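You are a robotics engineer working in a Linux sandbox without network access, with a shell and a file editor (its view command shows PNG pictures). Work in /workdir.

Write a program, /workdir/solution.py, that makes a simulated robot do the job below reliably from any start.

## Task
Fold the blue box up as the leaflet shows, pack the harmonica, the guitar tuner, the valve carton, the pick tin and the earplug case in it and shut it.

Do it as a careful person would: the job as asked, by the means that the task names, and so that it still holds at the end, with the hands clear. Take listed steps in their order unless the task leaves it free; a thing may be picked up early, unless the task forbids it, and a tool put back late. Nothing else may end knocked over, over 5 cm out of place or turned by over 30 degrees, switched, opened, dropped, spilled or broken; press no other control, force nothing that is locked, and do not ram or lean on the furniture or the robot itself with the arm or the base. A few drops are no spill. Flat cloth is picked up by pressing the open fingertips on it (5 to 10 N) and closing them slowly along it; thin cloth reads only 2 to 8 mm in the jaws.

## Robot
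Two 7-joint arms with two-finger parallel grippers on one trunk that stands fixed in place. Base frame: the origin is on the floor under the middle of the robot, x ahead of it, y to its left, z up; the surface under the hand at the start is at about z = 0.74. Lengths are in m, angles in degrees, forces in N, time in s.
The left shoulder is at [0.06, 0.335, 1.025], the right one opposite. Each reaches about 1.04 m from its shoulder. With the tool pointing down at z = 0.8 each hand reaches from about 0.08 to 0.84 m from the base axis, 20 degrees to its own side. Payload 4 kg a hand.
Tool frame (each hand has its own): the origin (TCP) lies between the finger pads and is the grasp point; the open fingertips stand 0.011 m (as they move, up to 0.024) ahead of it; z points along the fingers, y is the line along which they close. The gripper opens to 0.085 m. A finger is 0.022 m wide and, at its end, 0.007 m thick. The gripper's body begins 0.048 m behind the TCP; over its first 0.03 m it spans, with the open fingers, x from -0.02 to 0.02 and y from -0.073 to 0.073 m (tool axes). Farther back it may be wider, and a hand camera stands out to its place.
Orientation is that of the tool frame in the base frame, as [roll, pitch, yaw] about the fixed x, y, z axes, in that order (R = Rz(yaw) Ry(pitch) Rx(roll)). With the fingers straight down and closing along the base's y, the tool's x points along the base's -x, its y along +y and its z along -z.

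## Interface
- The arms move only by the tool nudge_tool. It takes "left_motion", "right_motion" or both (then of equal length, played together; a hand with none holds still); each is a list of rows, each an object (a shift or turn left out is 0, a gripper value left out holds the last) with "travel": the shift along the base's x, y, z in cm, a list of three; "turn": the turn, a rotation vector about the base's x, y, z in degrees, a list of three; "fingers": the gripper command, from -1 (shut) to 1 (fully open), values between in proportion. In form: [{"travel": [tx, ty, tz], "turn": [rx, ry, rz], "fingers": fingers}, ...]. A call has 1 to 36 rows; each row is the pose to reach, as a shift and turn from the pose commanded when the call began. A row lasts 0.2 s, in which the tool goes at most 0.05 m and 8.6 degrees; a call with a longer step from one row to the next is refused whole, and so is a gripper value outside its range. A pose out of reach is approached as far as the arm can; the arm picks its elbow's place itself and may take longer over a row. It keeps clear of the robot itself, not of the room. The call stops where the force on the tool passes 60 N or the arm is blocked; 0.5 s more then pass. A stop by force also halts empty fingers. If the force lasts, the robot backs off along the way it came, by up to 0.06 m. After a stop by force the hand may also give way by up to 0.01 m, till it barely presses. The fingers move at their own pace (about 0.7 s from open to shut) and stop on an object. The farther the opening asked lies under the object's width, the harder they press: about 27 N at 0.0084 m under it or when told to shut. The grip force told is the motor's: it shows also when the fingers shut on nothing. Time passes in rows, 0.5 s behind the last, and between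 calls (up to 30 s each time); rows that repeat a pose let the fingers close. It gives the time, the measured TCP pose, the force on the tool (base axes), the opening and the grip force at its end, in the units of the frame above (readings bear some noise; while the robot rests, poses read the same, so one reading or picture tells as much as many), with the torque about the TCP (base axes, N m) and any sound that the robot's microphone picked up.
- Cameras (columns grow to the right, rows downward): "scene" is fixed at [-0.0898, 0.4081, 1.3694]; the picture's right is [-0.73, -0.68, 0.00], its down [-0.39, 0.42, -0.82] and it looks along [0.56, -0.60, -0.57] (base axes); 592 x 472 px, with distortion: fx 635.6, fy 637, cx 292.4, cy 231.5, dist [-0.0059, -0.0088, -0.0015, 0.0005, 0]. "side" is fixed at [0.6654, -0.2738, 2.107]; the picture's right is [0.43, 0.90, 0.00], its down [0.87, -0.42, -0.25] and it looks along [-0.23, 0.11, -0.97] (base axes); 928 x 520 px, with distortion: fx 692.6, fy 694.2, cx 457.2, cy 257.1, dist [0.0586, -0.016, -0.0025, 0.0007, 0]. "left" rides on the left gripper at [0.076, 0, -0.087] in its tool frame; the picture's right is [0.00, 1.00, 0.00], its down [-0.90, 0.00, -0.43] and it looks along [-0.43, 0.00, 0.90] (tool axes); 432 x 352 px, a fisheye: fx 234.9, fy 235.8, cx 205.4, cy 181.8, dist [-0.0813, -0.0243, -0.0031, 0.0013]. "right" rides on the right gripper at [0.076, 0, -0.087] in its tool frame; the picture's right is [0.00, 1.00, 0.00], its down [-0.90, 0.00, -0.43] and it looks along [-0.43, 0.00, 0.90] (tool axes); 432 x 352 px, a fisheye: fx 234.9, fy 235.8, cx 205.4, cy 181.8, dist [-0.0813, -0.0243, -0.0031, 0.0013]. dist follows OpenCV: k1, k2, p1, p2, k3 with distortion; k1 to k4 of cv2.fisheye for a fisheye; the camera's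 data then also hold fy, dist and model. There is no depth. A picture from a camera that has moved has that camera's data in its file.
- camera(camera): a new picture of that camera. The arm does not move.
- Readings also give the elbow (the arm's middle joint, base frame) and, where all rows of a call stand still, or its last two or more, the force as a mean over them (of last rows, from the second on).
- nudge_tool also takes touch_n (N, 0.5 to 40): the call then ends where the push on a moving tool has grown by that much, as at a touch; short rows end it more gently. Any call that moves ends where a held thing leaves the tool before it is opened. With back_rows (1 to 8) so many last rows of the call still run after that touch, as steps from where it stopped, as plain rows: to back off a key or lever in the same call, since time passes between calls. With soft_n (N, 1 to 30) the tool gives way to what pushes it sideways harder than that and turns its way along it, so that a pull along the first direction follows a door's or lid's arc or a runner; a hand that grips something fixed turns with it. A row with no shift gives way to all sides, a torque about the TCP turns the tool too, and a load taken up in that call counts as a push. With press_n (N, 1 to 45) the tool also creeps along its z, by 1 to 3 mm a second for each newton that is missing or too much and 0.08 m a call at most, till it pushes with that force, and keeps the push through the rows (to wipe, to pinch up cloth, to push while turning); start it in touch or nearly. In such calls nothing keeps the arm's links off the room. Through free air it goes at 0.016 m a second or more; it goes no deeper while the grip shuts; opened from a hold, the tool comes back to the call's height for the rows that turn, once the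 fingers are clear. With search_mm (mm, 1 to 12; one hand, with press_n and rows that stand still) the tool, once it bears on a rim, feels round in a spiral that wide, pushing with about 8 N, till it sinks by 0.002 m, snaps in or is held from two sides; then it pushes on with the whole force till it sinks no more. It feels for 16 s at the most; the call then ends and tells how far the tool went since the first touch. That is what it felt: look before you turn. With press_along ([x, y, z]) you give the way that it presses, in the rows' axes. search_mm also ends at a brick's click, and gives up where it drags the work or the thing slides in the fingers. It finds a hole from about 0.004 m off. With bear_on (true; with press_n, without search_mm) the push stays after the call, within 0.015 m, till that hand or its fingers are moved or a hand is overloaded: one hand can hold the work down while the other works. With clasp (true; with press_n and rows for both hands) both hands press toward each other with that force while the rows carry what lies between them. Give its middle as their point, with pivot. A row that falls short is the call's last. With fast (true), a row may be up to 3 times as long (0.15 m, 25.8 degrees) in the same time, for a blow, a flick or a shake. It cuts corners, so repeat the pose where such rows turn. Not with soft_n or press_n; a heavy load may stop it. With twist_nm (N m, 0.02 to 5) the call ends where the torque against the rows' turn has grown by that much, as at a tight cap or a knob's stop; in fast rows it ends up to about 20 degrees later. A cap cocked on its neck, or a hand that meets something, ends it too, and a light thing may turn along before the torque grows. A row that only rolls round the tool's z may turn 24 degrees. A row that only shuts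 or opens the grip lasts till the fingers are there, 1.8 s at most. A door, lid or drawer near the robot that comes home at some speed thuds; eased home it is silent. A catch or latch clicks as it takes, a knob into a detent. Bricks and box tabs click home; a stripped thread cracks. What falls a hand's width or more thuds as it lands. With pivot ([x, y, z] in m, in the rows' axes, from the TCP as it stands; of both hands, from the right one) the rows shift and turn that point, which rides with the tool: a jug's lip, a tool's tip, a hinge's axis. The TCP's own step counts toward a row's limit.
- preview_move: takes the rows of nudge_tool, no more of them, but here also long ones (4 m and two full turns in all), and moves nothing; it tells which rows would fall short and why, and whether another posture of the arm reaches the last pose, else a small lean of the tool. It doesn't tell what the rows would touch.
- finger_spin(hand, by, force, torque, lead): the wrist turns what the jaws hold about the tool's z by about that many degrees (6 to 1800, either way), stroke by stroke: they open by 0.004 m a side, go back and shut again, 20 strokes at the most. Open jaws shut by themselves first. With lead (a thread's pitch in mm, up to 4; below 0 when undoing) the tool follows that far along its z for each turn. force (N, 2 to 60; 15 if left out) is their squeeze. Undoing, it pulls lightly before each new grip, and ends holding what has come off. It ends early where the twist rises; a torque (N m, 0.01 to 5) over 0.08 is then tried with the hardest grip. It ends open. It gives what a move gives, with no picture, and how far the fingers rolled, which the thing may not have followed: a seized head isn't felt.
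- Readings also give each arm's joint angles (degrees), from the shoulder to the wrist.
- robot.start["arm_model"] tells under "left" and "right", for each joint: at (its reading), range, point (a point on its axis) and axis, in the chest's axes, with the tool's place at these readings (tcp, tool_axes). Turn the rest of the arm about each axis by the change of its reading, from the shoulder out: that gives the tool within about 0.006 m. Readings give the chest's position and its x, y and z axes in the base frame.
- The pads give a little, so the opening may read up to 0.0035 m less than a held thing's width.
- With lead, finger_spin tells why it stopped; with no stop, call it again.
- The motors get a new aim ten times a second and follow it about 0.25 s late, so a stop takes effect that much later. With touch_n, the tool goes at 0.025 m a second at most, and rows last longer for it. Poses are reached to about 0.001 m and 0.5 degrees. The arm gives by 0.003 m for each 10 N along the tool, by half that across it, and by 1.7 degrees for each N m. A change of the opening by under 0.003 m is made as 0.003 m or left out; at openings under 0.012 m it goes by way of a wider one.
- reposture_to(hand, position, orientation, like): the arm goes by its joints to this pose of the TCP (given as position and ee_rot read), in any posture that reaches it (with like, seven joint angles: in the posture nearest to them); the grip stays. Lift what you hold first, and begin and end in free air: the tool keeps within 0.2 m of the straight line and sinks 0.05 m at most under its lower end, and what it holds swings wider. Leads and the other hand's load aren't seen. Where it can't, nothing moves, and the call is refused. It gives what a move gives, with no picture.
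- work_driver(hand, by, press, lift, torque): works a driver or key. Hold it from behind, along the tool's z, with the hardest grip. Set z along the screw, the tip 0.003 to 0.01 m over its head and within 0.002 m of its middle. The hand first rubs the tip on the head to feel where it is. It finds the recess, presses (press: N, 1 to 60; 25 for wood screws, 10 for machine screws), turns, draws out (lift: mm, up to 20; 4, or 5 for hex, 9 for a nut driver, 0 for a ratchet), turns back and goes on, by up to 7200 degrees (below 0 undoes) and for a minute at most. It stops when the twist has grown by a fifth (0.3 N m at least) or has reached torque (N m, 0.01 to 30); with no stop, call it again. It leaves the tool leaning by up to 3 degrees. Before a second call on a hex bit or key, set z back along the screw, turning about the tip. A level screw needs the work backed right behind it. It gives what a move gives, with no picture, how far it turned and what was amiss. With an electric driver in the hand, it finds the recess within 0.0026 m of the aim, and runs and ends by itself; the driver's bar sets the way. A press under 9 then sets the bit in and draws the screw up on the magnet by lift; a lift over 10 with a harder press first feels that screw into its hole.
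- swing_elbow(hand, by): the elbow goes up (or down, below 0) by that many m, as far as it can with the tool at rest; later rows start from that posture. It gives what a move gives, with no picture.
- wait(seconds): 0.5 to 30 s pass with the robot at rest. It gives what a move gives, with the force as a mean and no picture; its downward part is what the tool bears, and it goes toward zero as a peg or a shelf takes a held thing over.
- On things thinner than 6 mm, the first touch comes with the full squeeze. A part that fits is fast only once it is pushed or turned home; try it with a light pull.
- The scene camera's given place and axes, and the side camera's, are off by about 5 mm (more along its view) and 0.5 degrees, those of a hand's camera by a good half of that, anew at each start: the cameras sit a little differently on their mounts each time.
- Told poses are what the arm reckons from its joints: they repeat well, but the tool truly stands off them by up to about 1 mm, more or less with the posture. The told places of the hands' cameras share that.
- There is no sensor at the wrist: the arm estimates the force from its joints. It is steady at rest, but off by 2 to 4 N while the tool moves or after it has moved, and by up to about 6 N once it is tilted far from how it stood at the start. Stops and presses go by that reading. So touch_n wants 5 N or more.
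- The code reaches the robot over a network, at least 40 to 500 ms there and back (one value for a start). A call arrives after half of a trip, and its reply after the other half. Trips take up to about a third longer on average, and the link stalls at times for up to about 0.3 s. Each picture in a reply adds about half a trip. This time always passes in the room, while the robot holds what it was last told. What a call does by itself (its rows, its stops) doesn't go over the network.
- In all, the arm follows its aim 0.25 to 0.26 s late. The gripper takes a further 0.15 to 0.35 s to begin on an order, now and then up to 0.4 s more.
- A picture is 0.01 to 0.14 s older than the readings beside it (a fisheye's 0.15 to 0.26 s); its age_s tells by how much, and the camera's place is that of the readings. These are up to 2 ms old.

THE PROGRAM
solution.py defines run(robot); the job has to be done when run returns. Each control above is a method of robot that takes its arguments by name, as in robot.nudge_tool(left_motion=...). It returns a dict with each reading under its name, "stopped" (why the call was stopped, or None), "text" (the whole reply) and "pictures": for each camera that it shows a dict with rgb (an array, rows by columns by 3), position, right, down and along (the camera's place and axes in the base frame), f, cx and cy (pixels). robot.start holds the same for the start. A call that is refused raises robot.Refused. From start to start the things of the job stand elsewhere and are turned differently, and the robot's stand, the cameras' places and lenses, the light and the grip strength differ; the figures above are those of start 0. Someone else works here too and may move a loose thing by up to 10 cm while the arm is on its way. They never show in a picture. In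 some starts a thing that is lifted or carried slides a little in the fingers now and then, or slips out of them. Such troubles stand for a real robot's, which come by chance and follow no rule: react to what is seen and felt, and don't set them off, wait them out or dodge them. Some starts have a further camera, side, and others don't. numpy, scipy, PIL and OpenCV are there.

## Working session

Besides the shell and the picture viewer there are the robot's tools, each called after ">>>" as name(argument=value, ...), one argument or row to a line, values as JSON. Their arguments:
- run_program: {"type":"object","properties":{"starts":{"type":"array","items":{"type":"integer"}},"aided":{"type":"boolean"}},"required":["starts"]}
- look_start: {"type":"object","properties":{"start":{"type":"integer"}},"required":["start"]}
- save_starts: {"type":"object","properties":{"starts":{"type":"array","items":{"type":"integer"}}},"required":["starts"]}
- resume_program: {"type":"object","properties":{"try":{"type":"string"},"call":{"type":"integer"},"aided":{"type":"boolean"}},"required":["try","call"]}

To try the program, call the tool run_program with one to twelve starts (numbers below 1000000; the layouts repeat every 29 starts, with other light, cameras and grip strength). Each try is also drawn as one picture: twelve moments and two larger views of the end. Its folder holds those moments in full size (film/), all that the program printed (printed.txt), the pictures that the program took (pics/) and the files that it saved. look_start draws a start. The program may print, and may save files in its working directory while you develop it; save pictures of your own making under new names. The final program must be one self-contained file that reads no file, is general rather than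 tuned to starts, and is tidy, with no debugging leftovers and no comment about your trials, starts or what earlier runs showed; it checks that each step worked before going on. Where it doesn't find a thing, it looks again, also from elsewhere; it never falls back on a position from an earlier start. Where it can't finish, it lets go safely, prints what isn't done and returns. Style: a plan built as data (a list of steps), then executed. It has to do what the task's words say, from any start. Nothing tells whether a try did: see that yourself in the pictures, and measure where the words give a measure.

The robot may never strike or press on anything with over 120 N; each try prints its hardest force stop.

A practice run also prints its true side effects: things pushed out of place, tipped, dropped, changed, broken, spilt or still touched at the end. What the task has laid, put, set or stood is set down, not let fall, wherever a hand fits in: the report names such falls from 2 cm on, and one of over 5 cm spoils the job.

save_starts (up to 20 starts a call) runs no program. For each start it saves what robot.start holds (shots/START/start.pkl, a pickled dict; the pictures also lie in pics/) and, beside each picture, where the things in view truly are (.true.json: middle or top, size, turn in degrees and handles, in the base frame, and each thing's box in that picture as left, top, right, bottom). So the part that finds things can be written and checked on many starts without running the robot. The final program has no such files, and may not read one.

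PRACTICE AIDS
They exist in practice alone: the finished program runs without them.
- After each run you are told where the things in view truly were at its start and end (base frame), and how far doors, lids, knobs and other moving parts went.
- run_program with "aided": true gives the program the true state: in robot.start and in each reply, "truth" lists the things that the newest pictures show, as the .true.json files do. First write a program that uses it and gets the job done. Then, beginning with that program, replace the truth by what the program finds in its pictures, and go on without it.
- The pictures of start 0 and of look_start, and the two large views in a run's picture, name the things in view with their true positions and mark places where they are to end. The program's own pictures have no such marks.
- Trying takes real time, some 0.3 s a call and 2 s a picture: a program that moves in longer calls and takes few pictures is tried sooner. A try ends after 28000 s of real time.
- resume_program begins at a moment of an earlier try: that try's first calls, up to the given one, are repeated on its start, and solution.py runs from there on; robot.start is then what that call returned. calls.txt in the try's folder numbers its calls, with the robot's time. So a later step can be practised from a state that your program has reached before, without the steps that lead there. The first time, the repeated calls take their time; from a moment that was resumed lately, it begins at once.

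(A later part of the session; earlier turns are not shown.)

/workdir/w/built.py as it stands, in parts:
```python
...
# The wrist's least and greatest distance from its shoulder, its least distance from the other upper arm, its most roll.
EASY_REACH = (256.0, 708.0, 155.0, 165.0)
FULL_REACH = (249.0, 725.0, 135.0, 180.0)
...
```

```bash
cd /workdir; cat w/m6_pack.py w/m7_plan.py w/m3_things.py
```

```text
# ---------------------------------------------------------------------------- packing

# thing: its place on the box's floor and the tool's heading there
PLACES = {"guitar tuner": ((-23, -18), Y), "valve carton": ((22.5, -18), Y), "pick tin": ((61, -3), -X),
          "earplug case": ((-63, -3), -X), "harmonica": ((0, 49), -X)}
# Where on the table to look, and the tool's heading in the base frame for it.
SEARCH = (((480, 90), -Y), ((480, 250), Y), ((640, 150), X), ((340, 170), -Y), ((500, -60), Y), ((480, 300), -Y),
          ((620, 0), X), ((340, 0), -Y))
GRIP_HEIGHT = 4.0
CARRY_HEIGHT = 74.0
WALLS = vec(100, 86)  # half the box's outer size
FREE_FLOOR = vec(-85, -64), vec(85, 72)  # the corners of what the wings and the flap leave free


class Job(Folder):
    def __init__(self, robot):
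        super().__init__(robot)
        self.handled, self.packed = set(), {}

    # -- keeping off the leaflet

    def over(self, hand, tip, axes, opening=0.0, height=SAFE_HEIGHT):
        """The same path, but round the leaflet's corner where one end of it lies beside the leaflet."""
        path = super().over(hand, tip, axes, opening, height)
        if hand == LEFT and self.leaflet:
            ends = self.leaflet.local(self.box.world([self.tip(hand), tip]))
            beside = [y for x, y, _ in ends if x > -110 and y > LEAFLET[1]]
            if len(beside) == 1:
                corner = vec(-110, max(beside[0], LEAFLET[1] + 110), path[-3][0][2])
                path[-3] = (self.box.local(self.leaflet.world(corner)), *path[-3][1:])
        return path

    def easier(self, spot, heading):
        """The heading or its opposite, in the box frame: which suits the wrist and keeps the camera off the leaflet."""
        def cost(axes):
            gap = leaflet_gap(self.leaflet, spot + axes @ CAMERA_FROM_TIP)
            return abs(self.arms[LEFT].roll(spot, axes)) + min(5 * max(55 - gap, 0), 120)
        return min((heading, -heading), key=lambda way: cost(upright(way))) @ self.box.axes

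    # -- finding things

    def sight(self, view, thing, around, reach):
        """The score and place of the best match for the thing, leaving aside the others that are packed."""
        others = [ball for name, ball in self.packed.items() if THINGS[name] is not thing]
        return find_thing(view.without(others), thing, around, reach)

    def look_closely(self, thing, top):
        """The thing's top as seen from right above, or None. Each look puts the lamps' glare elsewhere."""
        for axis, aside in ((0, 0), (1, 0), (0, -70), (1, -70)):
            heading = self.easier(top.origin, top.axes[:, axis])
            view = self.view_of(LEFT, self.box.local(top.origin + X * aside), heading, 230, FULL_OPENING)
            score, seen = self.sight(view, thing, top.origin, 120)
            if score > 1 and np.linalg.norm(seen.origin - top.origin) < 40:
                return seen
            if score > 0.6:
                top = seen
            elif aside:
                break
        return None

    def search(self, thing):
        """Looks over the table until the thing is seen."""
        for spot, heading in SEARCH:
            target = vec(*spot, TABLE + thing.size[2])
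            view = self.view_of(LEFT, self.box.local(target), heading @ self.box.axes, 380)
            for _ in range(2):
                score, candidate = self.sight(view, thing, target, 300)
                if score < 0.6:
                    break
                top = self.look_closely(thing, candidate)
                if top:
                    return top
                view = view.without([vec(*candidate.origin, 35)])
        raise Failed("it is not in sight")

    def is_inside(self, top):
        return (abs(self.box.local(top.origin)[:2]) < WALLS).all()

    def find_inside(self, thing):
        """The thing's top if the last pictures show it in the box. It lies at the level on which both agree best."""
        def agreement(matches):
            (first, here), (second, there) = matches
            return first + second - min(np.linalg.norm(here.origin - there.origin) / 10, 2.5)
        middles = [self.box.world(Z * (BOARD + level + thing.size[2])) for level in (0, 10, 20)]
        levels = [[self.sight(view, thing, middle, 100) for view in self.views] for middle in middles]
        score, top = max(max(levels, key=agreement), key=lambda match: match[0])
        return top if score > 0.8 and self.is_inside(top) else None

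    def extent(self, top, halves):
        """How far a rectangle that is turned like the top reaches along the box's x and y."""
        return np.abs(self.box.axes.T @ top.axes)[:2, :2] @ halves

    def way_to_free_floor(self, thing, top, room=(0, 0)):
        """The shift that takes a thing in the box out of the lid's way, with room toward the sides and the front."""
        middle, halves = self.box.local(top.origin)[:2], self.extent(top, thing.size[:2] / 2)
        room = np.maximum(room, halves)
        return vec(*np.clip(middle, FREE_FLOOR[0] + room, FREE_FLOOR[1] - (room[0], halves[1])) - middle, 0)

    def way_off_walls(self, thing, top):
        """The shift that the thing needs for the gripper to fit between it and the walls of the box."""
        middle, span = self.box.local(top.origin), self.extent(top, (16, thing.size[1] / 2 + 42))
        if self.is_inside(top):
            return self.way_to_free_floor(thing, top, span - 11)
        return -Y * max(middle[1] + WALLS[1] + span[1], 0) * (abs(middle[0]) < WALLS[0] + span[0])

    def way_to_bare_table(self, thing, top):
        """Looks at a thing that is hemmed in. Returns the shift that leaves the most room around it."""
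        view = self.view_of(LEFT, self.box.local(top.origin), self.easier(top.origin, top.axes[:, 0]), 260)
        bare, halves = np.maximum(view.wood(), view.glare()), thing.size[:2] / 2 + (6, 24)
        around = top.world(np.dstack(np.meshgrid(*np.linspace(-halves, halves, 21).T, -thing.size[2])))
        return max((turn(Z, angle) @ X * 45 for angle in range(0, 360, 30)),
                   key=lambda shift: np.prod(view.sample(bare, around + self.box.axes @ shift), axis=0).mean())

    def is_packed(self, name):
        """Whether the hand has left the thing in the box, and the last pictures show it off the walls."""
        thing = THINGS[name]
        top = self.find_inside(thing) if name in self.handled else None
        if top and np.linalg.norm(self.way_to_free_floor(thing, top)) < 5:
            self.packed[name] = vec(*top.origin, min(thing.size[:2]) / 2 + 4)
        return name in self.packed

    # -- moving things

    def draw(self, top, shift):
        """Draws a thing along with the shut fingers pressed on its top: slowly and leaning back, or it would tip."""
        spot, way = self.box.local(top.origin)[:2], unit(shift)[:2]
        axes = upright(self.easier(top.origin, self.box.axes @ shift), -3 * way)
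        self.hover(LEFT, vec(*spot + 8 * way, 56), axes)
        self.attempt({LEFT: [(vec(*spot + way, 34),), (vec(*spot + way, 10),)]}, step=4, touch_n=7)
        self.go(LEFT, [(self.aim(LEFT) - Z * 1.5,), (self.aim(LEFT) - Z * 1.5 + shift,)], step=3)
        self.go(LEFT, [(self.tip(LEFT) + Z * 30,)], step=15)

    def hover_over(self, thing, top):
        """Brings the open fingers over the thing, which may be moved meanwhile. Returns its top as last seen."""
        missed = False
        for _ in range(5):
            middle, shift = self.box.local(top.origin), self.way_off_walls(thing, top)
            if shift.any():
                shift += unit(shift) * 8
                self.draw(top, shift)
                seen = Frame(self.box.world(middle + shift), top.yaw)
            else:
                self.hover(LEFT, middle + Z * 45, upright(self.easier(top.origin, top.axes[:, 0])), FULL_OPENING)
                score, seen = self.sight(self.rig.view(LEFT), thing, top.origin, 120)
                if score < 0.6:
                    seen = top
                if np.linalg.norm(seen.origin - top.origin) < 6 and (score > 0.6 or missed):
                    return top
                missed = score < 0.6
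            top = self.look_closely(thing, seen) or self.search(thing)
        raise Failed("the fingers do not get over it")

    def take(self, thing, top):
        """Grips the thing. Returns the pose of the grip."""
        top, width = self.hover_over(thing, top), thing.size[1]
        middle, axes = self.box.local(top.origin), self.axes(LEFT)
        grip = vec(*middle[:2], GRIP_HEIGHT + BOARD * self.is_inside(top))
        self.go(LEFT, [(middle + Z * 25, None, width + 14)] * 2 + [(middle + Z * 12,)], step=20)
        blocked = self.attempt({LEFT: [(grip,)]}, step=5, touch_n=8)
        if self.tip(LEFT)[2] > grip[2] + 6 and not self.is_inside(top):
            self.draw(top, self.way_to_bare_table(thing, top))
            raise Failed("the fingers met something on the way down")
        if blocked:
            self.go(LEFT, [(self.tip(LEFT) + Z * 2,)])
        self.go(LEFT, [(None, None, width - 9)] * 4)
        if not self.holds(thing):
            raise Failed("it is not in the fingers")
        return grip, axes

    def holds(self, thing):
        return -5 < self.arms[LEFT].opening - thing.size[1] < 4

    def carry(self, grip, axes):
        self.go(LEFT, [(self.aim(LEFT) + Z * 8,)], step=4)
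        self.go(LEFT, self.over(LEFT, vec(*grip[:2], CARRY_HEIGHT), axes, None, CARRY_HEIGHT), step=20)

    def set_down(self, thing, grip):
        self.go(LEFT, [(grip + Z * 34,)], step=12)
        self.attempt({LEFT: [(grip - Z * 2,)]}, step=4, touch_n=6)
        self.go(LEFT, [(None, None, thing.size[1] + 7)] * 3)
        self.go(LEFT, [(vec(*grip[:2], CARRY_HEIGHT),)], step=15)

    def pack(self, name):
        """Puts the thing at its place in the box, or back where it was if the hand is stopped on the way."""
        thing, (spot, heading) = THINGS[name], PLACES[name]
        stray = self.find_inside(thing)
        if stray:
            self.handled.add(name)
        self.hover(RIGHT, *RIGHT_ASIDE, height=160)
        source, goal = self.take(thing, stray or self.search(thing)), vec(*spot, BOARD + GRIP_HEIGHT)
        try:
            self.carry(goal, upright(heading))
            if not self.holds(thing):
                raise Failed("it has slipped out of the fingers")
        except Failed:
            if self.holds(thing):
                self.carry(*source)
                self.set_down(thing, source[0])
            raise
        self.set_down(thing, goal)
        self.handled.add(name)

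    def clear_walls(self):
        """Draws inward whatever has come to lie where the wings or the flap must go."""
        for thing in THINGS.values():
            top = self.find_inside(thing)
            shift = self.way_to_free_floor(thing, top) if top else np.zeros(3)
            if shift.any():
                self.hover(RIGHT, *RIGHT_ASIDE, height=160)
                self.draw(top, shift + unit(shift) * 5)


# ---------------------------------------------------------------------------- the plan

class Step:
    """An action of the job, the angles at which it must leave its creases, and the thing that it must leave packed."""

    def __init__(self, what, action, *arguments, creases=None, implied=None, packs=None):
        self.what, self.action, self.arguments = what, action, arguments
        self.creases, self.implied, self.packs = creases or {}, implied or {}, packs

    def faults(self, job):
        faults = [f"the {name} stands at {job.angle(name):.0f} degrees" for name, (least, most) in self.creases.items()
                  if not least <= job.angle(name) <= most]
        if self.packs and not job.is_packed(self.packs):
            faults.append("it is not seen in its place")
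        return faults


# What a stage needs: zones of the box frame on bare table (x from, x to, y from, y to, weight), and poses in reach.
FLAT_ENDS = [(-145, 75, 150, 340, 1), (-100, 85, -200, -150, 1)]
ROOM_FOR_FAR_SIDE = ([(-195, 105, -145, 145, 1), (-216, -198, -145, 145, 0.1), *FLAT_ENDS],
                     [(LEFT, (25, -35, 0), (8, -25)), (RIGHT, (-170, 0, 0), (0, 0)), (RIGHT, (97, 0, 24), (0, 0))])
ROOM_FOR_WALLS = ([(-160, 105, -145, 145, 1), (108, 144, -140, -110, 0.2), (-36, 36, -236, -206, 1), *FLAT_ENDS],
                  [(LEFT, (0, -100, 50), (0, -2)), (LEFT, (-131, -125, 9), (0, -3)), (RIGHT, (105, 125, 9), (7, 0)),
                   (RIGHT, (-131, 125, 9), (-7, 0))])
ROOM_FOR_ROLL = ([(-115, 105, -150, 145, 1), (-145, 75, 150, 340, 1)],
                 [(LEFT, (0, -72, 24), (0, 2)), (RIGHT, (68, -85, 50), (0, 32)), (RIGHT, (0, 30, 0), (0, 25))])
BEHIND_LID = [(-60, 60, 305, 420, 0.5), (-30, 30, 425, 470, 0.3)]
ROOM_FOR_FAR_WING = ([(-115, 108, -100, 145, 1), (-212, 90, 150, 300, 1), (-80, 60, 305, 345, 1)],
                     [(LEFT, (25, 195, 0), (0, -32)), (RIGHT, (-155, 226, 0), (0, 0))])
ROOM_FOR_LID = ([(-140, 112, -90, 300, 1), (-130, 90, -146, -96, 0.5), *BEHIND_LID],
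                [(LEFT, (0, 205, 0), (0, -32)), (LEFT, (-20, 49, 8), (0, -4)), (RIGHT, (155, 226, 0), (2, 8))])
# Where the idle hand holds the card down, and how it leans.
NEAR_HOLD, FAR_HOLD = ((-25, 35), (-8, 25)), ((25, -35), (8, -25))
BETWEEN_EARS = (0, -35), (0, -27)
LID_LEAN = (0, -28)
UPRIGHT = (72, 105)

PLAN = [
    Step("find the blank", Job.survey),
    Step("fold up the near side", Job.fold_panel, "near side", LEFT, NEAR_HOLD, 151, 25,
         creases={"near side": UPRIGHT}),
    Step("make room for the far side", Job.slide, *ROOM_FOR_FAR_SIDE),
    Step("fold up the far side", Job.fold_panel, "far side", RIGHT, FAR_HOLD, 152, 25,
         creases={"far side": UPRIGHT}),
    Step("make room for the ears", Job.slide, *ROOM_FOR_WALLS),
    Step("turn in the far back ear", Job.fold_ear, -1, 1, RIGHT, FAR_HOLD, creases={"far back ear": UPRIGHT}),
    Step("turn in the near back ear", Job.fold_ear, 1, 1, RIGHT, FAR_HOLD, creases={"near back ear": UPRIGHT}),
    Step("turn in the far front ear", Job.fold_ear, -1, -1, LEFT, FRONT_HOLD, creases={"far front ear": UPRIGHT}),
    Step("turn in the near front ear", Job.fold_ear, 1, -1, LEFT, FRONT_HOLD, creases={"near front ear": UPRIGHT}),
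    Step("make room for the front wall", Job.slide, *ROOM_FOR_WALLS),
    Step("stand the near side upright", Job.right_side, 1, LEFT, FRONT_HOLD, creases={"near side": (80, 98)}),
    Step("stand the far side upright", Job.right_side, -1, RIGHT, BETWEEN_EARS, creases={"far side": (80, 98)}),
    Step("crease the inner wall", Job.crease_roll, creases={"inner wall": (60, 120)}),
    Step("fold up the front wall", Job.raise_front, creases={"front wall": (24, 60)}),
    Step("make room for the roll", Job.slide, *ROOM_FOR_ROLL),
    Step("roll the inner wall in and lock it", Job.roll_front,
         creases={"front wall": (82, 98)}, implied={"wall top": 90.0, "inner wall": 90.0}),
    Step("make room for the far wing", Job.slide, *ROOM_FOR_FAR_WING),
    Step("fold up the far wing", Job.fold_panel, "far wing", RIGHT, ((25, 195), LID_LEAN), 164, 25,
         creases={"far wing": (84, 110)}),
    Step("make room for the lid", Job.slide, *ROOM_FOR_LID),
    Step("fold up the near wing", Job.fold_panel, "near wing", RIGHT, ((-25, 195), LID_LEAN), 164, 25,
         creases={"near wing": (84, 110)}),
    Step("fold up the flap", Job.fold_panel, "flap", RIGHT, ((0, 205), LID_LEAN), 98, 0.5, creases={"flap": (32, 72)}),
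    Step("fold up the back wall", Job.raise_back, creases={"back wall": (24, 54)}),
    *[Step(f"pack the {name}", Job.pack, name, packs=name) for name in PLACES],
    Step("keep the things off the walls", Job.clear_walls),
    Step("shut the lid", Job.shut, creases={"back wall": (80, 98), "lid": (82, 100)}, implied={"flap": 88.0}),
]
TRIES = 6


def carry_out(job, step):
    """Does a step and looks whether it worked, a few times if need be. Returns whether it did."""
    for _ in range(TRIES):
        troubles = []
        try:
            step.action(job, *step.arguments)
        except Failed as failure:
            troubles = [str(failure)]
        try:
            job.inspect(step.creases, step.implied)
        except Failed as failure:
            print(f"{step.what}: {'; '.join(troubles + [str(failure)])}")
            return False
        faults = step.faults(job)
        if not faults and (step.creases or step.packs or not troubles):
            return True
        print(f"{step.what}: {'; '.join(troubles + faults)}")
    return False


def run(robot):
    job = Job(robot)
    for number, step in enumerate(PLAN):
        if not carry_out(job, step):
            print("Not done:", ", ".join(step.what for step in PLAN[number:]))
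            return
    print("The box is folded, packed and shut.")


# ---------------------------------------------------------------------------- the things to pack

def grey(view):
    return view.near_hue(-0.12, 0.23, 0.15)


def red(view):
    redness, blueness = view.hue()
    return ramp(redness, 0.05, 0.3) * ramp(blueness, -0.15, 0.0)


def green(view):
    redness, blueness = view.hue()
    return ramp(redness, -0.2, -0.35) * ramp(blueness, 0.25, 0.12)


def yellow(view):
    redness, blueness = view.hue()
    return ramp(blueness, -0.1, -0.35) * ramp(abs(redness), 0.3, 0.2)


class Thing:
    """The size is given along the tool's x, between the jaws and upward. From close by it scores `sure` at least."""

    def __init__(self, size, colour, sure):
        self.size, self.colour, self.sure = vec(*size), colour, sure


THINGS = {"guitar tuner": Thing((70, 36, 17), grey, 0.5),
          "valve carton": Thing((70, 25, 25), yellow, 0.27),
          "pick tin": Thing((41, 59, 18), red, 0.4),
          "earplug case": Thing((34, 48, 19), green, 0.4),
          "harmonica": Thing((97, 27, 19), grey, 0.35)}


def match_block(view, colour, size, around, reach, turns, cell):
    """The best place, near a frame and level with it, for the top of a block of that colour. Returns (score, frame).

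    A place scores by the colour of the top, by all four edges being sharp and by bare table or card around it.
    What is out of sight or lost in glare gets the benefit of the doubt.
    """
    half, doubt = int((reach + max(size) / 2 + 12) / cell), 0.3
    steps = np.arange(-half, half + 1) * cell
    plane = np.dstack(np.meshgrid(steps, steps, [0.0]))
    top, seen = view.sample(np.dstack([view.logs, colour(view)]), around.world(plane))
    foot = view.sample(view.logs, around.world(plane - Z * size[2]))[0]
    ground, glare = (view.sample(image, around.world(plane))[0] for image in (view.ground(), view.glare() * doubt))
    layers = (top * np.float32((1, 1, 1, 0.6)), foot, np.maximum(top[..., 3], glare), ground, glare,
              cv2.erode(np.float32(seen), np.ones((3, 3))))
    within = np.hypot(plane[..., 0], plane[..., 1]) <= reach
    best = (0.0, around)

    def total(image, window, shift):
        summed = cv2.boxFilter(image, -1, tuple(int(side / cell) | 1 for side in window), normalize=False)
        return cv2.warpAffine(summed, np.column_stack([np.eye(2), -shift[:2] / cell]), seen.shape)

    def mean(image, sight, window, shift):
        count = total(sight, window, shift)
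        unseen = np.maximum(0.6 * np.prod(np.maximum(window, cell) / cell) - count, 1e-3)
        return np.maximum(total(image * sight, window, shift) + doubt * unseen, 0) / (count + unseen)

    def edges(image):
        slopes = [np.linalg.norm(cv2.Sobel(image, -1, *order, scale=1 / (8 * cell)), axis=2)
                  for order in ((1, 0), (0, 1))]
        return [ramp(across - along, 0.02, 0.25 / cell) for across, along in (slopes, slopes[::-1])]

    for angle in turns:
        frame, spin = around.moved((0, 0), angle), cv2.getRotationMatrix2D((half, half), float(angle), 1.0)
        top, foot, tint, ground, glare, sight = (cv2.warpAffine(layer, spin, seen.shape) for layer in layers)
        eye = frame.local(view.place()[0])
        score, margin = np.sqrt(mean(tint, sight, size[:2], np.zeros(2))), 0.0
        for axis, upper, lower in zip((X, Y), edges(top), edges(foot)):
            span = (size * (1 - axis))[:2]
            for out in (axis, -axis):
                edge = np.max([upper, lower * ((eye - plane) @ out > 0), glare], axis=0)
                score *= mean(edge, sight, 0.8 * span, out * size / 2) ** 0.5
                margin += mean(ground, sight, span + 8 * axis[:2], out * (size / 2 + 8)) / 4
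        score *= np.sqrt(margin) * within
        cell_index = np.unravel_index(np.argmax(score), score.shape)
        if score[cell_index] > best[0]:
            best = float(score[cell_index]), frame.moved(plane[cell_index])
    return best


def find_thing(view, thing, around, reach):
    """Where the thing's top is, within reach of a point at that height. Returns (score, frame); 1 is sure."""
    score, rough = match_block(view, thing.colour, thing.size, Frame(around, 0), reach, range(0, 180, 6), 2.0)
    return score / thing.sure, match_block(view, thing.colour, thing.size, rough, 5, np.arange(-6, 6.1, 1.0), 0.7)[1]
```

```bash
cd /workdir; ls runs | tail -30; ls runs/084_start231/pics | tail -30; cat runs/084_start231/printed.txt
```

```text
080_start214
081_start91
082_start214
082_start91
083_start215
083_start216
083_start217
083_start218
083_start219
083_start220
083_start221
083_start222
083_start223
083_start224
083_start225
083_start226
084_start227
084_start228
084_start229
084_start230
084_start231
084_start232
084_start233
084_start234
084_start235
084_start236
084_start237
084_start238
085_start227
086_start227
490_right.json
490_right.png
494_left.json
494_left.png
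497_left.json
497_left.png
500_left.json
500_left.png
513_left.json
513_left.png
515_right.json
515_right.png
520_left.json
520_left.png
523_left.json
523_left.png
526_left.json
526_left.png
539_left.json
539_left.png
541_right.json
541_right.png
546_left.json
546_left.png
548_right.json
548_right.png
569_left.json
569_left.png
571_right.json
571_right.png
The box is folded, packed and shut.
```

View /workdir/runs/084_start231/pics/548_right.png

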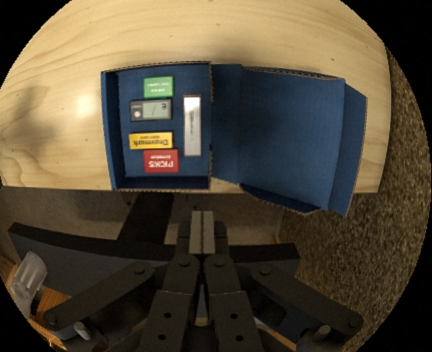

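```bash
cd /workdir; ls runs/086_start227; cat runs/086_start227/printed.txt | head -60; head -c 1500 runs/084_start227/calls.txt; cat w/x.sh; cat w/full.py
```

```text
calls.txt
film
film.png
pics
printed.txt
solution.py
[ 577.4 -261.8  740. ] -165.37347542858296 [[-175.0, 175.0], [-126.0, 126.0], [-175.0, 175.0], [2.0, 145.0], [-175.0, 175.0], [-117.0, 117.0], [-175.0, 175.0]]
nudge_tool [-149.2  125.8   48.5] [ -7.5  72.  -31.   28.9  29.7  84.7 175.4] roll 165 stretch 709 []
nudge_tool [-148.7  125.5   48. ] [ -7.5  72.  -30.9  29.2  29.6  84.6 175.3] roll 165 stretch 709 []
nudge_tool [-148.2  125.5   48.3] [ -7.5  72.  -30.9  29.2  29.6  84.6 175.3] roll 165 stretch 708 []
nudge_tool [-66.3  51.3  23.5] [-12.5  58.2 -33.4  70.7  32.5  60.2 160.7] roll 163 stretch 598 []
wait [-66.2  51.7  23.3] [-12.6  58.2 -33.4  70.7  32.5  60.1 160.8] roll 163 stretch 597 []
nudge_tool [-56.8 108.9  78.2] [-17.1  54.1 -32.4  66.9  28.3  66.4 156.1] roll 155 stretch 611 []
1 5.0 s reposture_to
2 16.1 s reposture_to
3 17.6 s nudge_tool
4 18.8 s wait
5 18.9 s camera
6 25.7 s nudge_tool
7 26.8 s wait
8 27.0 s camera
9 31.1 s nudge_tool
10 32.4 s swing_elbow
11 33.4 s nudge_tool
12 34.7 s swing_elbow
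13 36.4 s nudge_tool
14 37.7 s swing_elbow
15 39.3 s nudge_tool
16 40.7 s swing_elbow
17 42.3 s nudge_tool
18 43.8 s swing_elbow
19 44.8 s nudge_tool
20 46.0 s wait
21 46.1 s camera
22 49.7 s nudge_tool
23 50.8 s wait
24 51.0 s camera
25 54.5 s nudge_tool
26 55.7 s wait
27 55.8 s camera
28 58.5 s nudge_tool
29 62.3 s nudge_tool
30 63.5 s wait
31 63.6 s camera
32 67.3 s nudge_tool
33 68.4 s wait
34 68.6 s camera
35 74.5 s nudge_tool
36 75.8 s wait
37 76.0 s camera
38 79.5 s nudge_tool
39 80.7 s wait
40 80.8 s camera
41 87.5 s nudge_tool
42 89.9 s nudge_tool
43 91.3 s wait
44 91.5 s camera
45 92.7 s wait
46 92.9 s camera
47 95.6 s nudge_tool
48 101.8 s nudge_tool
49 103.9 s nudge_tool
50 104.8 s nudge_tool
51 105.6 s nudge_tool
52 109.5 s nudge_tool
53 111.2 s nudge_tool
54 112.0 s nudge_tool
55 113.2 s nudge_tool
56 116.7 s nudge_tool
57 119.1 s nudge_tool
58 121.4 s nudge_tool
59 147.1 s wait
60 149.4 s nudge_tool
61 155.5 s nudge_tool
62 158.1 s nudge_tool
63 159.3 s wait
64 159.5 s camera
65 160.7 s wait
66 160.9 s camera
67 166.3 s nudge_tool
68 168.3 s nudge_tool
69 170.4 s nudge_tool
70 172.0 s nudge_tool
71 173.9 s nudge_tool
72 177.6 s nudge_tool
73 178.7 s wait
74 178.9 s camera
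75 180.2 s wait
76 180.3 s camera
77 187.1 s nudge_tool
78 190.6 s#!/bin/bash
# x.sh STOP "python assignments"
cat > /workdir/solution.py <<EOT
import sys; sys.path.insert(0,'/workdir/w')
import full
from dev import M
$2
def run(robot): full.run(robot,stop=$1)
EOT
"""runs the plan with logging against the truth; resumable after any step"""
import sys,os,builtins,traceback; sys.path.insert(0,'/workdir/w')
from dev import *
import dev
SHORT={'near side':'ns','far side':'fs','near back ear':'nbe','far back ear':'fbe','near front ear':'nfe','far front ear':'ffe','front wall':'fw','wall top':'wt','inner wall':'iw','near wing':'nw','far wing':'fwg','flap':'flap','back wall':'bw','lid':'lid'}
def tname(n):
    n=n.replace('near','right').replace('far','left').replace('wing','lid wing')
    return 'blue box '+{'flap':'tuck flap'}.get(n,n)
def run(robot,stop=None,hook=None):
    out=open('log.txt','w'); real=builtins.print
    def log(*a,**k): k.pop('flush',0); real(*a,file=out,flush=True,**k)
    dev.print=log; M.print=log
    s,j,label=begin(robot); s.verbose=True; s.skip=()
    first=0 if label is None else label+1
    inspect=M.Job.inspect
    def logged(self,*a):
        try: inspect(self,*a)
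        finally:
            txt=''
            if 'blue box' in s.T:
                t=s.true_frame(); e=t.local(self.box.origin); txt=f"err({e[0]:.1f},{e[1]:.1f},{M.wrap(self.box.yaw-t.yaw):.1f})"
            def tr(n):
                c=[v for k,v in s.T.items() if k==tname(n) or n=='flap' and 'flap' in k]
                return f"/{c[0]['now']:.0f}" if c else ''
            l=s.T.get('box leaflet')
            if l and self.leaflet:
                l0=s.__dict__.setdefault('l0',l); d=np.linalg.norm(np.subtract(l['centre'],l0['centre']))*1000
                if d>2.5: txt+=f' LEAFLET{d:.0f}'
            log(f"## box({self.box.origin[0]:.0f},{self.box.origin[1]:.0f},{self.box.yaw%360:.0f}) {txt} out",*[f"{v.outline_error(self.box,self.angles):.2f}" for v in self.views],*[f"{SHORT[n]}{a:.0f}{tr(n)}" for n,a in self.angles.items()])
    M.Job.inspect=logged
    view=M.Rig.view
    def seen(self,hand):
        v=view(self,hand); a=self.arms[hand]
        if hand=='left' and 15<a.opening<70:
            for n in M.THINGS:
                t=s.T.get(n)
                if t and n in s.fresh:
                    d=(np.array(t['centre'])*1000-a.tip)@a.axes
                    if np.linalg.norm(d)<60: log('## held',n,d,'tilt',t['tilt'],'w%.1f'%a.opening)
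        return v
    M.Rig.view=seen
    sight=M.Job.sight
    def sighted(self,view,thing,around,reach):
        sc,f=sight(self,view,thing,around,reach); n=[k for k in M.THINGS if M.THINGS[k].colour is thing.colour and sorted(M.THINGS[k].size)==sorted(thing.size)]
        t=s.T.get(n[0]) if n else None
        (reach!=100) and log(f'## see{reach} {sc:.2f}',f.local(np.array(t['centre'])*1000)[:2].round().astype(int) if t else f.origin)
        return sc,f
    M.Job.sight=sighted
    if not isinstance(j.packed,dict): j.packed={n:M.vec(*j.box.world(M.vec(*M.PLACES[n][0],20)),25) for n in list(M.PLACES)[:first-22]}
    if not hasattr(j.rig,'wall'):
        j.rig.wall=M.table_end(j.obstacles,j.box)
        for a in j.arms.values(): a.chest=M.vec(0,0,1.0247)
    inside=M.Job.find_inside
    def found(self,thing):
        f=inside(self,thing); n=[k for k in M.THINGS if M.THINGS[k] is thing][0]; t=s.T.get(n)
        if f: log('## in',n[:3],self.box.local(f.origin).round().astype(int),'true',self.box.local(np.array(t['centre'])*1000).round().astype(int) if t else '')
        return f
    M.Job.find_inside=found
    if hook: hook(s,j,log)
    try:
        for k,step in list(enumerate(M.PLAN))[first:]:
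            log(f"-- {k} {step.what}")
            act=step.action
            def action(job,*a,act=act):
                try: act(job,*a)
                except M.Failed as e: log('!! Failed:',e); raise
            step.action=action
            f=not M.carry_out(j,step)
            v,j.views=j.views,[]; s.mark(k); j.views=v
            if f: real('NOT DONE',k,step.what,f); return
            if stop is not None and k>=stop: break
        real('done t=%.0f wall=%.0f'%(s.last['t'],time.time()-s.t0))
    except Exception as e:
        log(traceback.format_exc()); real('EXC',k,step.what,repr(e)[:200])
```

```bash
cd /workdir/w; sed -i 's/^EASY_REACH = (256.0, 708.0, 155.0, 165.0)/EASY_REACH = (256.0, 708.0, 155.0, 160.0)/' m1_rig.py; python -c "import dev"; cp built.py ../solution.py; cp built.py sol_087.py; python -m pyflakes ../solution.py 2>&1 | head; awk 'length>120' ../solution.py | head
```

```text
python3.13: No module named pyflakes
```

>>> run_program(
  starts=[239,240,241,242,243,256,244,245,246,247,248,285],
)

```text
start 239: the program ran to its end; ended at 1248 s after 520 calls; force stops 0; side effects: none; picture: runs/087_start239/film.png
truly, at the start (base frame, m): blue box middle [0.51, -0.109, 0.741], turned 179.0 degrees; harmonica middle [0.398, 0.234, 0.749], turned 78.0 degrees; blue box inside top [0.51, -0.111, 0.743], turned 179.0 degrees; guitar tuner middle [0.597, 0.263, 0.748], turned -50.0 degrees; valve carton middle [0.359, 0.084, 0.752], turned 120.0 degrees; pick tin middle [0.495, 0.231, 0.749], turned 20.0 degrees; earplug case middle [0.514, 0.144, 0.749], turned 36.0 degrees; blue box right side middle [0.386, -0.107, 0.741], turned to 0.0 degrees (shut 90.0, open 0.0); blue box right front ear middle [0.388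, 0.0, 0.741], turned to -0.0 degrees (shut 90.0, open 0.0); blue box front wall middle [0.511, -0.001, 0.741], turned to -0.0 degrees (shut 90.0, open 0.0); blue box right back ear middle [0.385, -0.215, 0.741], turned to 0.0 degrees (shut 90.0, open 0.0); blue box back wall middle [0.508, -0.217, 0.741], turned to -0.0 degrees (shut 90.0, open 0.0); blue box wall top middle [0.511, 0.029, 0.741], turned to -0.0 degrees (shut 90.0, open 0.0); blue box inner wall middle [0.512, 0.058, 0.741], turned to -0.0 degrees (shut 90.0, open 0.0); blue box left side middle [0.633, -0.111, 0.741], turned to 0.0 degrees (shut 90.0, open 0.0); folded orange t-shirt middle [0.463, 0.54, 0.771], turned -89.0 degrees
truly, at the end (base frame, m): blue box middle [0.473, -0.129, 0.741], turned -177.0 degrees; harmonica middle [0.473, -0.179, 0.752], turned -176.0 degrees; blue box inside top [0.473, -0.131, 0.743], turned -177.0 degrees; guitar tuner middle [0.496, -0.111, 0.751], turned -88.0 degrees; valve carton middle [0.449, -0.114, 0.755], turned 93.0 degrees; pick tin middle [0.411, -0.13, 0.752], turned 93.0 degrees; earplug case middle [0.536, -0.124, 0.752], turned 93.0 degrees; blue box wall top middle [0.469, -0.05, 0.794], turned to 90.5 degrees (shut 90.0, open 0.0); blue box front wall middle [0.469, -0.047, 0.768], turned to 89.5 degrees (shut 90.0, open 0.0); blue box inner wall middle [0.469, -0.054, 0.768], turned to 90.0 degrees (shut 90.0, open 0.0); blue box lid middle [0.473, -0.136, 0.793], turned to 93.1 degrees (shut 90.0, open 0.0); blue box lid flap middle [0.469, -0.058, 0.77], turned to 85.4 degrees (shut 90.0, open 0.0); blue box right front ear middle [0.402, -0.054, 0.768], turned to 89.6 degrees (shut 90.0, open 0.0); blue box left front ear middle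 [0.536, -0.047, 0.768], turned to 89.6 degrees (shut 90.0, open 0.0); blue box back wall middle [0.477, -0.211, 0.768], turned to 87.7 degrees (shut 90.0, open 0.0); blue box left back ear middle [0.544, -0.204, 0.768], turned to 89.5 degrees (shut 90.0, open 0.0)
truly, parts that move: blue box right side turns from 90 (shut) to 0 (open) degrees: 0 at the start, 0 to 146.7 on the way, 89.6 at the end; blue box right front ear turns from 90 (shut) to 0 (open) degrees: -0 at the start, -27.9 to 146.9 on the way, 89.6 at the end; blue box front wall turns from 90 (shut) to 0 (open) degrees: -0 at the start, -0.2 to 90.5 on the way, 89.5 at the end; blue box right back ear turns from 90 (shut) to 0 (open) degrees: 0 at the start, -27.9 to 148.5 on the way, 89.5 at the end; blue box back wall turns from 90 (shut) to 0 (open) degrees: -0 at the start, -0.5 to 90.4 on the way, 87.7 at the end; blue box wall top turns from 90 (shut) to 0 (open) degrees: -0 at the start, -0.1 to 95 on the way, 90.5 at the end; blue box inner wall turns from 90 (shut) to 0 (open) degrees: -0 at the start, -0 to 154.9 on the way, 90 at the end; blue box left side turns from 90 (shut) to 0 (open) degrees: 0 at the start, 0 to 145.2 on the way, 89.6 at the end
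pack the valve carton: the left hand was stopped: stopped in row 8 (left hand): the held thing left the tool; the commanded pose is now the measured one; it is not seen in its place
The box is folded, packed and shut.

start 240: the program ran to its end; ended at 1361 s after 520 calls; force stops 0; side effects: none; picture: runs/087_start240/film.png
truly, at the start (base frame, m): blue box middle [0.446, -0.095, 0.741], turned 169.0 degrees; harmonica middle [0.327, 0.153, 0.749], turned -54.0 degrees; blue box inside top [0.446, -0.097, 0.743], turned 169.0 degrees; guitar tuner middle [0.558, 0.131, 0.748], turned -160.0 degrees; valve carton middle [0.397, 0.346, 0.752], turned -73.0 degrees; pick tin middle [0.507, 0.278, 0.749], turned -93.0 degrees; earplug case middle [0.414, 0.251, 0.749], turned 3.0 degrees; folded orange t-shirt middle [0.413, 0.54, 0.771], turned -89.0 degrees; folded orange t-shirt middle [0.423, 0.544, 0.75], turned -91.0 degrees; orange t-shirt middle [0.665, 0.494, 0.778], its own corners (two of the hem, then the upper outer ends) [[0.653, 0.475, 0.745], [0.662, 0.527, 0.746], [0.636, 0.583, 0.745], [0.726, 0.445, 0.745]], the middle of its top edge [0.658, 0.52, 0.813], 18% lying open; card tray middle [0.665, 0.505, 0.762], turned -90.0 degrees; blue box back wall middle [0.425, -0.202, 0.741], turned to -0.0 degrees (shut 90.0, open 0.0); blue box front wall middle [0.467, 0.011, 0.741], turned to -0.0 degrees (shut 90.0, open 0.0); blue box left side middle [0.567, -0.119, 0.741], turned to 0.0 degrees (shut 90.0, open 0.0); blue box right side middle [0.325, -0.072, 0.741], turned to 0.0 degrees (shut 90.0, open 0.0); blue box wall top middle [0.473, 0.04, 0.741], turned to -0.0 degrees (shut 90.0, open 0.0)
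truly, at the end (base frame, m): blue box middle [0.472, -0.127, 0.741], turned -177.0 degrees; harmonica middle [0.475, -0.177, 0.752], turned 3.0 degrees; blue box inside top [0.472, -0.129, 0.743], turned -177.0 degrees; guitar tuner middle [0.497, -0.109, 0.751], turned 93.0 degrees; valve carton middle [0.449, -0.112, 0.755], turned -87.0 degrees; pick tin middle [0.414, -0.129, 0.752], turned -87.0 degrees; earplug case middle [0.533, -0.122, 0.752], turned 93.0 degrees; blue box wall top middle [0.468, -0.049, 0.795], turned to 90.1 degrees (shut 90.0, open 0.0); blue box front wall middle [0.467, -0.045, 0.768], turned to 89.5 degrees (shut 90.0, open 0.0); blue box inner wall middle [0.468, -0.052, 0.768], turned to 90.3 degrees (shut 90.0, open 0.0); blue box lid flap middle [0.468, -0.056, 0.771], turned to 85.7 degrees (shut 90.0, open 0.0); blue box lid middle [0.472, -0.134, 0.794], turned to 92.7 degrees (shut 90.0, open 0.0); blue box right front ear middle [0.4, -0.052, 0.768], turned to 89.6 degrees (shut 90.0, open 0.0); blue box left front ear middle [0.535, -0.045, 0.768], turned to 89.6 degrees (shut 90.0, open 0.0); blue box back wall middle [0.476, -0.21, 0.768], turned to 87.7 degrees (shut 90.0, open 0.0); blue box right back ear middle [0.409, -0.209, 0.768], turned to 89.5 degrees (shut 90.0, open 0.0)
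truly, parts that move: blue box back wall turns from 90 (shut) to 0 (open) degrees: -0 at the start, -0.3 to 90.4 on the way, 87.7 at the end; blue box front wall turns from 90 (shut) to 0 (open) degrees: -0 at the start, -0.2 to 90.5 on the way, 89.5 at the end; blue box left side turns from 90 (shut) to 0 (open) degrees: 0 at the start, 0 to 146.5 on the way, 89.6 at the end; blue box right side turns from 90 (shut) to 0 (open) degrees: 0 at the start, 0 to 146.7 on the way, 89.6 at the end; blue box wall top turns from 90 (shut) to 0 (open) degrees: -0 at the start, -0 to 95 on the way, 90.1 at the end; blue box inner wall turns from 90 (shut) to 0 (open) degrees: -0 at the start, -0 to 154.8 on the way, 90.3 at the end; blue box right front ear turns from 90 (shut) to 0 (open) degrees: -0 at the start, -27.9 to 147.9 on the way, 89.6 at the end; blue box left back ear turns from 90 (shut) to 0 (open) degrees: 0 at the start, -27.9 to 147.5 on the way, 89.5 at the end
The box is folded, packed and shut.

start 241: the program ran to its end; ended at 1291 s after 535 calls; force stops 0; side effects: none; picture: runs/087_start241/film.png
truly, at the start (base frame, m): blue box middle [0.423, -0.178, 0.741], turned 154.0 degrees; harmonica middle [0.334, 0.234, 0.749], turned 53.0 degrees; blue box inside top [0.422, -0.179, 0.743], turned 154.0 degrees; guitar tuner middle [0.436, 0.252, 0.748], turned 101.0 degrees; valve carton middle [0.459, 0.086, 0.752], turned 12.0 degrees; pick tin middle [0.557, 0.087, 0.749], turned -94.0 degrees; earplug case middle [0.513, 0.181, 0.749], turned 91.0 degrees; folded orange t-shirt middle [0.413, 0.49, 0.771], turned -89.0 degrees; blue box front wall middle [0.47, -0.08, 0.741], turned to -0.0 degrees (shut 90.0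, open 0.0); folded orange t-shirt middle [0.423, 0.494, 0.75], turned -91.0 degrees; blue box wall top middle [0.483, -0.053, 0.741], turned to -0.0 degrees (shut 90.0, open 0.0); blue box inner wall middle [0.495, -0.027, 0.741], turned to -0.0 degrees (shut 90.0, open 0.0); blue box right front ear middle [0.358, -0.028, 0.741], turned to -0.0 degrees (shut 90.0, open 0.0); orange t-shirt middle [0.665, 0.444, 0.778], its own corners (two of the hem, then the upper outer ends) [[0.653, 0.425, 0.745], [0.662, 0.477, 0.746], [0.636, 0.533, 0.745], [0.726, 0.395, 0.745]], the middle of its top edge [0.658, 0.47, 0.813], 18% lying open; blue box left front ear middle [0.58, -0.134, 0.741], turned to -0.0 degrees (shut 90.0, open 0.0); blue box right side middle [0.312, -0.125, 0.741], turned to 0.0 degrees (shut 90.0, open 0.0)
truly, at the end (base frame, m): blue box middle [0.468, -0.152, 0.741], turned -177.0 degrees; harmonica middle [0.472, -0.203, 0.752], turned 3.0 degrees; blue box inside top [0.468, -0.154, 0.743], turned -177.0 degrees; guitar tuner middle [0.493, -0.134, 0.751], turned 92.0 degrees; valve carton middle [0.445, -0.137, 0.755], turned -87.0 degrees; pick tin middle [0.41, -0.153, 0.752], turned -87.0 degrees; earplug case middle [0.531, -0.148, 0.752], turned 93.0 degrees; blue box wall top middle [0.464, -0.074, 0.795], turned to 89.5 degrees (shut 90.0, open 0.0); blue box front wall middle [0.464, -0.07, 0.768], turned to 89.5 degrees (shut 90.0, open 0.0); blue box inner wall middle [0.464, -0.077, 0.768], turned to 91.0 degrees (shut 90.0, open 0.0); blue box lid middle [0.469, -0.159, 0.793], turned to 93.5 degrees (shut 90.0, open 0.0); blue box lid flap middle [0.464, -0.081, 0.769], turned to 84.9 degrees (shut 90.0, open 0.0); blue box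 right front ear middle [0.397, -0.077, 0.768], turned to 89.6 degrees (shut 90.0, open 0.0); blue box left front ear middle [0.531, -0.07, 0.768], turned to 89.6 degrees (shut 90.0, open 0.0); blue box back wall middle [0.473, -0.235, 0.768], turned to 87.7 degrees (shut 90.0, open 0.0); blue box right back ear middle [0.405, -0.234, 0.768], turned to 89.5 degrees (shut 90.0, open 0.0)
truly, parts that move: blue box front wall turns from 90 (shut) to 0 (open) degrees: -0 at the start, -0.2 to 90.5 on the way, 89.5 at the end; blue box wall top turns from 90 (shut) to 0 (open) degrees: -0 at the start, -0 to 94.5 on the way, 89.5 at the end; blue box inner wall turns from 90 (shut) to 0 (open) degrees: -0 at the start, -0 to 154.9 on the way, 91 at the end; blue box right front ear turns from 90 (shut) to 0 (open) degrees: -0 at the start, -27.9 to 148 on the way, 89.6 at the end; blue box left front ear turns from 90 (shut) to 0 (open) degrees: -0 at the start, -27.4 to 146.3 on the way, 89.6 at the end; blue box right side turns from 90 (shut) to 0 (open) degrees: 0 at the start, 0 to 146.8 on the way, 89.8 at the end; blue box left side turns from 90 (shut) to 0 (open) degrees: 0 at the start, 0 to 146 on the way, 89.5 at the end; blue box back wall turns from 90 (shut) to 0 (open) degrees: -0 at the start, -0.5 to 90.5 on the way, 87.7 at the end
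pack the valve carton: the left hand was stopped: stopped in row 8 (left hand): the held thing left the tool; the commanded pose is now the measured one; it is not seen in its place
The box is folded, packed and shut.

start 242: the program ran to its end; ended at 1366 s after 545 calls; force stops 0; side effects: none; picture: runs/087_start242/film.png
truly, at the start (base frame, m): blue box middle [0.567, -0.096, 0.741], turned -180.0 degrees; harmonica middle [0.477, 0.17, 0.749], turned 128.0 degrees; blue box inside top [0.567, -0.098, 0.743], turned -180.0 degrees; guitar tuner middle [0.68, 0.346, 0.748], turned -63.0 degrees; valve carton middle [0.598, 0.288, 0.752], turned 56.0 degrees; pick tin middle [0.709, 0.237, 0.749], turned 76.0 degrees; earplug case middle [0.512, 0.311, 0.749], turned -42.0 degrees; blue box right side middle [0.443, -0.097, 0.741], turned to 0.0 degrees (shut 90.0, open 0.0); blue box back wall middle [0.567, -0.204, 0.741], turned to -0.0 degrees (shut 90.0, open 0.0); blue box front wall middle [0.566, 0.012, 0.741], turned to -0.0 degrees (shut 90.0, open 0.0); blue box right back ear middle [0.444, -0.205, 0.741], turned to 0.0 degrees (shut 90.0, open 0.0); blue box right front ear middle [0.443, 0.01, 0.741], turned to -0.0 degrees (shut 90.0, open 0.0); blue box wall top middle [0.566, 0.042, 0.741], turned to -0.0 degrees (shut 90.0, open 0.0); blue box left side middle [0.69, -0.095, 0.741], turned to 0.0 degrees (shut 90.0, open 0.0); blue box inner wall middle [0.565, 0.071, 0.741], turned to -0.0 degrees (shut 90.0, open 0.0); blue box left back ear middle [0.69, -0.203, 0.741], turned to 0.0 degrees (shut 90.0, open 0.0)
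truly, at the end (base frame, m): blue box middle [0.517, -0.091, 0.741], turned -177.0 degrees; harmonica middle [0.518, -0.142, 0.752], turned -177.0 degrees; blue box inside top [0.517, -0.093, 0.743], turned -177.0 degrees; guitar tuner middle [0.541, -0.073, 0.751], turned -87.0 degrees; valve carton middle [0.493, -0.074, 0.755], turned -87.0 degrees; pick tin middle [0.455, -0.093, 0.752], turned 93.0 degrees; blue box wall top middle [0.512, -0.013, 0.795], turned to 89.7 degrees (shut 90.0, open 0.0); blue box front wall middle [0.512, -0.01, 0.768], turned to 89.5 degrees (shut 90.0, open 0.0); blue box inner wall middle [0.512, -0.016, 0.768], turned to 90.8 degrees (shut 90.0, open 0.0); blue box lid middle [0.517, -0.098, 0.793], turned to 93.3 degrees (shut 90.0, open 0.0); blue box lid flap middle [0.513, -0.021, 0.77], turned to 85.1 degrees (shut 90.0, open 0.0); blue box right front ear middle [0.445, -0.017, 0.768], turned to 89.6 degrees (shut 90.0, open 0.0); blue box left front ear middle [0.579, -0.009, 0.768], turned to 89.6 degrees (shut 90.0, open 0.0); blue box back wall middle [0.522, -0.174, 0.768], turned to 87.7 degrees (shut 90.0, open 0.0); blue box right back ear middle [0.454, -0.174, 0.768], turned to 89.5 degrees (shut 90.0, open 0.0); blue box left back ear middle [0.589, -0.166, 0.768], turned to 89.5 degrees (shut 90.0, open 0.0)
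truly, parts that move: blue box right side turns from 90 (shut) to 0 (open) degrees: 0 at the start, 0 to 146.7 on the way, 89.6 at the end; blue box back wall turns from 90 (shut) to 0 (open) degrees: -0 at the start, -0.4 to 90.5 on the way, 87.7 at the end; blue box front wall turns from 90 (shut) to 0 (open) degrees: -0 at the start, -0.2 to 90.6 on the way, 89.5 at the end; blue box right back ear turns from 90 (shut) to 0 (open) degrees: 0 at the start, -27.9 to 147.7 on the way, 89.5 at the end; blue box right front ear turns from 90 (shut) to 0 (open) degrees: -0 at the start, -27.9 to 147.7 on the way, 89.6 at the end; blue box wall top turns from 90 (shut) to 0 (open) degrees: -0 at the start, -0 to 95 on the way, 89.7 at the end; blue box left side turns from 90 (shut) to 0 (open) degrees: 0 at the start, 0 to 145.2 on the way, 89.6 at the end; blue box inner wall turns from 90 (shut) to 0 (open) degrees: -0 at the start, -0 to 153.4 on the way, 90.8 at the end
pack the pick tin: the left hand was stopped: stopped in row 18 (left hand): the held thing left the tool; the commanded pose is now the measured one; it is not seen in its place
The box is folded, packed and shut.

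start 243: the program ran to its end; ended at 1237 s after 525 calls; force stops 0; side effects: none; picture: runs/087_start243/film.png
truly, at the start (base frame, m): blue box middle [0.478, -0.213, 0.741], turned -172.0 degrees; harmonica middle [0.437, 0.082, 0.749], turned -44.0 degrees; blue box inside top [0.478, -0.215, 0.743], turned -172.0 degrees; guitar tuner middle [0.562, 0.113, 0.748], turned -98.0 degrees; valve carton middle [0.672, 0.093, 0.752], turned 95.0 degrees; pick tin middle [0.61, 0.215, 0.749], turned 142.0 degrees; earplug case middle [0.49, 0.196, 0.749], turned -110.0 degrees; blue box back wall middle [0.492, -0.32, 0.741], turned to -0.0 degrees (shut 90.0, open 0.0); blue box left back ear middle [0.614, -0.304, 0.741], turned to 0.0 degrees (shut 90.0, open 0.0); blue box left side middle [0.6, -0.197, 0.741], turned to 0.0 degrees (shut 90.0, open 0.0); blue box lid middle [0.505, -0.423, 0.741], turned to 0.0 degrees (shut 90.0, open 0.0); blue box right back ear middle [0.37, -0.336, 0.741], turned to 0.0 degrees (shut 90.0, open 0.0); blue box right side middle [0.355, -0.229, 0.741], turned to 0.0 degrees (shut 90.0, open 0.0); blue box front wall middle [0.463, -0.106, 0.741], turned to -0.0 degrees (shut 90.0, open 0.0); blue box left lid wing middle [0.617, -0.411, 0.741], turned to 0.0 degrees (shut 90.0, open 0.0); blue box left front ear middle [0.586, -0.09, 0.741], turned to -0.0 degrees (shut 90.0, open 0.0)
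truly, at the end (base frame, m): blue box middle [0.468, -0.153, 0.741], turned -177.0 degrees; harmonica middle [0.469, -0.205, 0.752], turned 3.0 degrees; blue box inside top [0.468, -0.155, 0.743], turned -177.0 degrees; guitar tuner middle [0.492, -0.134, 0.751], turned -88.0 degrees; valve carton middle [0.445, -0.137, 0.755], turned 93.0 degrees; pick tin middle [0.406, -0.155, 0.752], turned 93.0 degrees; earplug case middle [0.531, -0.149, 0.752], turned -87.0 degrees; blue box wall top middle [0.464, -0.075, 0.794], turned to 91.0 degrees (shut 90.0, open 0.0); blue box front wall middle [0.464, -0.072, 0.768], turned to 89.5 degrees (shut 90.0, open 0.0); blue box inner wall middle [0.465, -0.078, 0.768], turned to 89.5 degrees (shut 90.0, open 0.0); blue box lid flap middle [0.465, -0.083, 0.771], turned to 85.7 degrees (shut 90.0, open 0.0); blue box lid middle [0.469, -0.16, 0.794], turned to 92.7 degrees (shut 90.0, open 0.0); blue box right front ear middle [0.397, -0.078, 0.768], turned to 89.6 degrees (shut 90.0, open 0.0); blue box left front ear middle [0.532, -0.072, 0.768], turned to 89.6 degrees (shut 90.0, open 0.0); blue box back wall middle [0.473, -0.236, 0.768], turned to 87.7 degrees (shut 90.0, open 0.0); blue box right back ear middle [0.405, -0.235, 0.768], turned to 89.5 degrees (shut 90.0, open 0.0)
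truly, parts that move: blue box back wall turns from 90 (shut) to 0 (open) degrees: -0 at the start, -0.6 to 90.5 on the way, 87.7 at the end; blue box left back ear turns from 90 (shut) to 0 (open) degrees: 0 at the start, -27.3 to 147.2 on the way, 89.5 at the end; blue box left side turns from 90 (shut) to 0 (open) degrees: 0 at the start, 0 to 146 on the way, 89.6 at the end; blue box lid turns from 90 (shut) to 0 (open) degrees: 0 at the start, -0.2 to 92.7 on the way, 92.7 at the end; blue box right back ear turns from 90 (shut) to 0 (open) degrees: 0 at the start, -25 to 147.6 on the way, 89.5 at the end; blue box right side turns from 90 (shut) to 0 (open) degrees: 0 at the start, 0 to 145.2 on the way, 89.7 at the end; blue box front wall turns from 90 (shut) to 0 (open) degrees: -0 at the start, -0.2 to 90.5 on the way, 89.5 at the end; blue box left lid wing turns from 90 (shut) to 0 (open) degrees: 0 at the start, 0 to 163.6 on the way, 97.6 at the end
pack the valve carton: the left hand was stopped: stopped in row 7 (left hand): the held thing left the tool; the commanded pose is now the measured one; it is not seen in its place
The box is folded, packed and shut.

start 256: the program ran to its end; ended at 568 s after 217 calls; force stops 0; side effects: none; picture: runs/087_start256/film.png
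truly, at the start (base frame, m): blue box middle [0.558, -0.347, 0.741], turned 166.0 degrees; harmonica middle [0.445, -0.094, 0.749], turned 64.0 degrees; blue box inside top [0.558, -0.349, 0.743], turned 166.0 degrees; guitar tuner middle [0.681, -0.041, 0.748], turned -62.0 degrees; valve carton middle [0.569, 0.078, 0.752], turned 134.0 degrees; pick tin middle [0.744, 0.072, 0.749], turned 3.0 degrees; earplug case middle [0.456, 0.049, 0.749], turned -134.0 degrees; blue box back wall middle [0.531, -0.452, 0.741], turned to -0.0 degrees (shut 90.0, open 0.0); blue box right back ear middle [0.412, -0.421, 0.741], turned to 0.0 degrees (shut 90.0, open 0.0); blue box left back ear middle [0.651, -0.482, 0.741], turned to 0.0 degrees (shut 90.0, open 0.0); blue box lid middle [0.506, -0.552, 0.741], turned to 0.0 degrees (shut 90.0, open 0.0); blue box right side middle [0.439, -0.317, 0.741], turned to 0.0 degrees (shut 90.0, open 0.0); blue box left side middle [0.677, -0.378, 0.741], turned to 0.0 degrees (shut 90.0, open 0.0); blue box right lid wing middle [0.396, -0.527, 0.741], turned to 0.0 degrees (shut 90.0, open 0.0); blue box left lid wing middle [0.614, -0.583, 0.741], turned to 0.0 degrees (shut 90.0, open 0.0); blue box front wall middle [0.585, -0.242, 0.741], turned to -0.0 degrees (shut 90.0, open 0.0)
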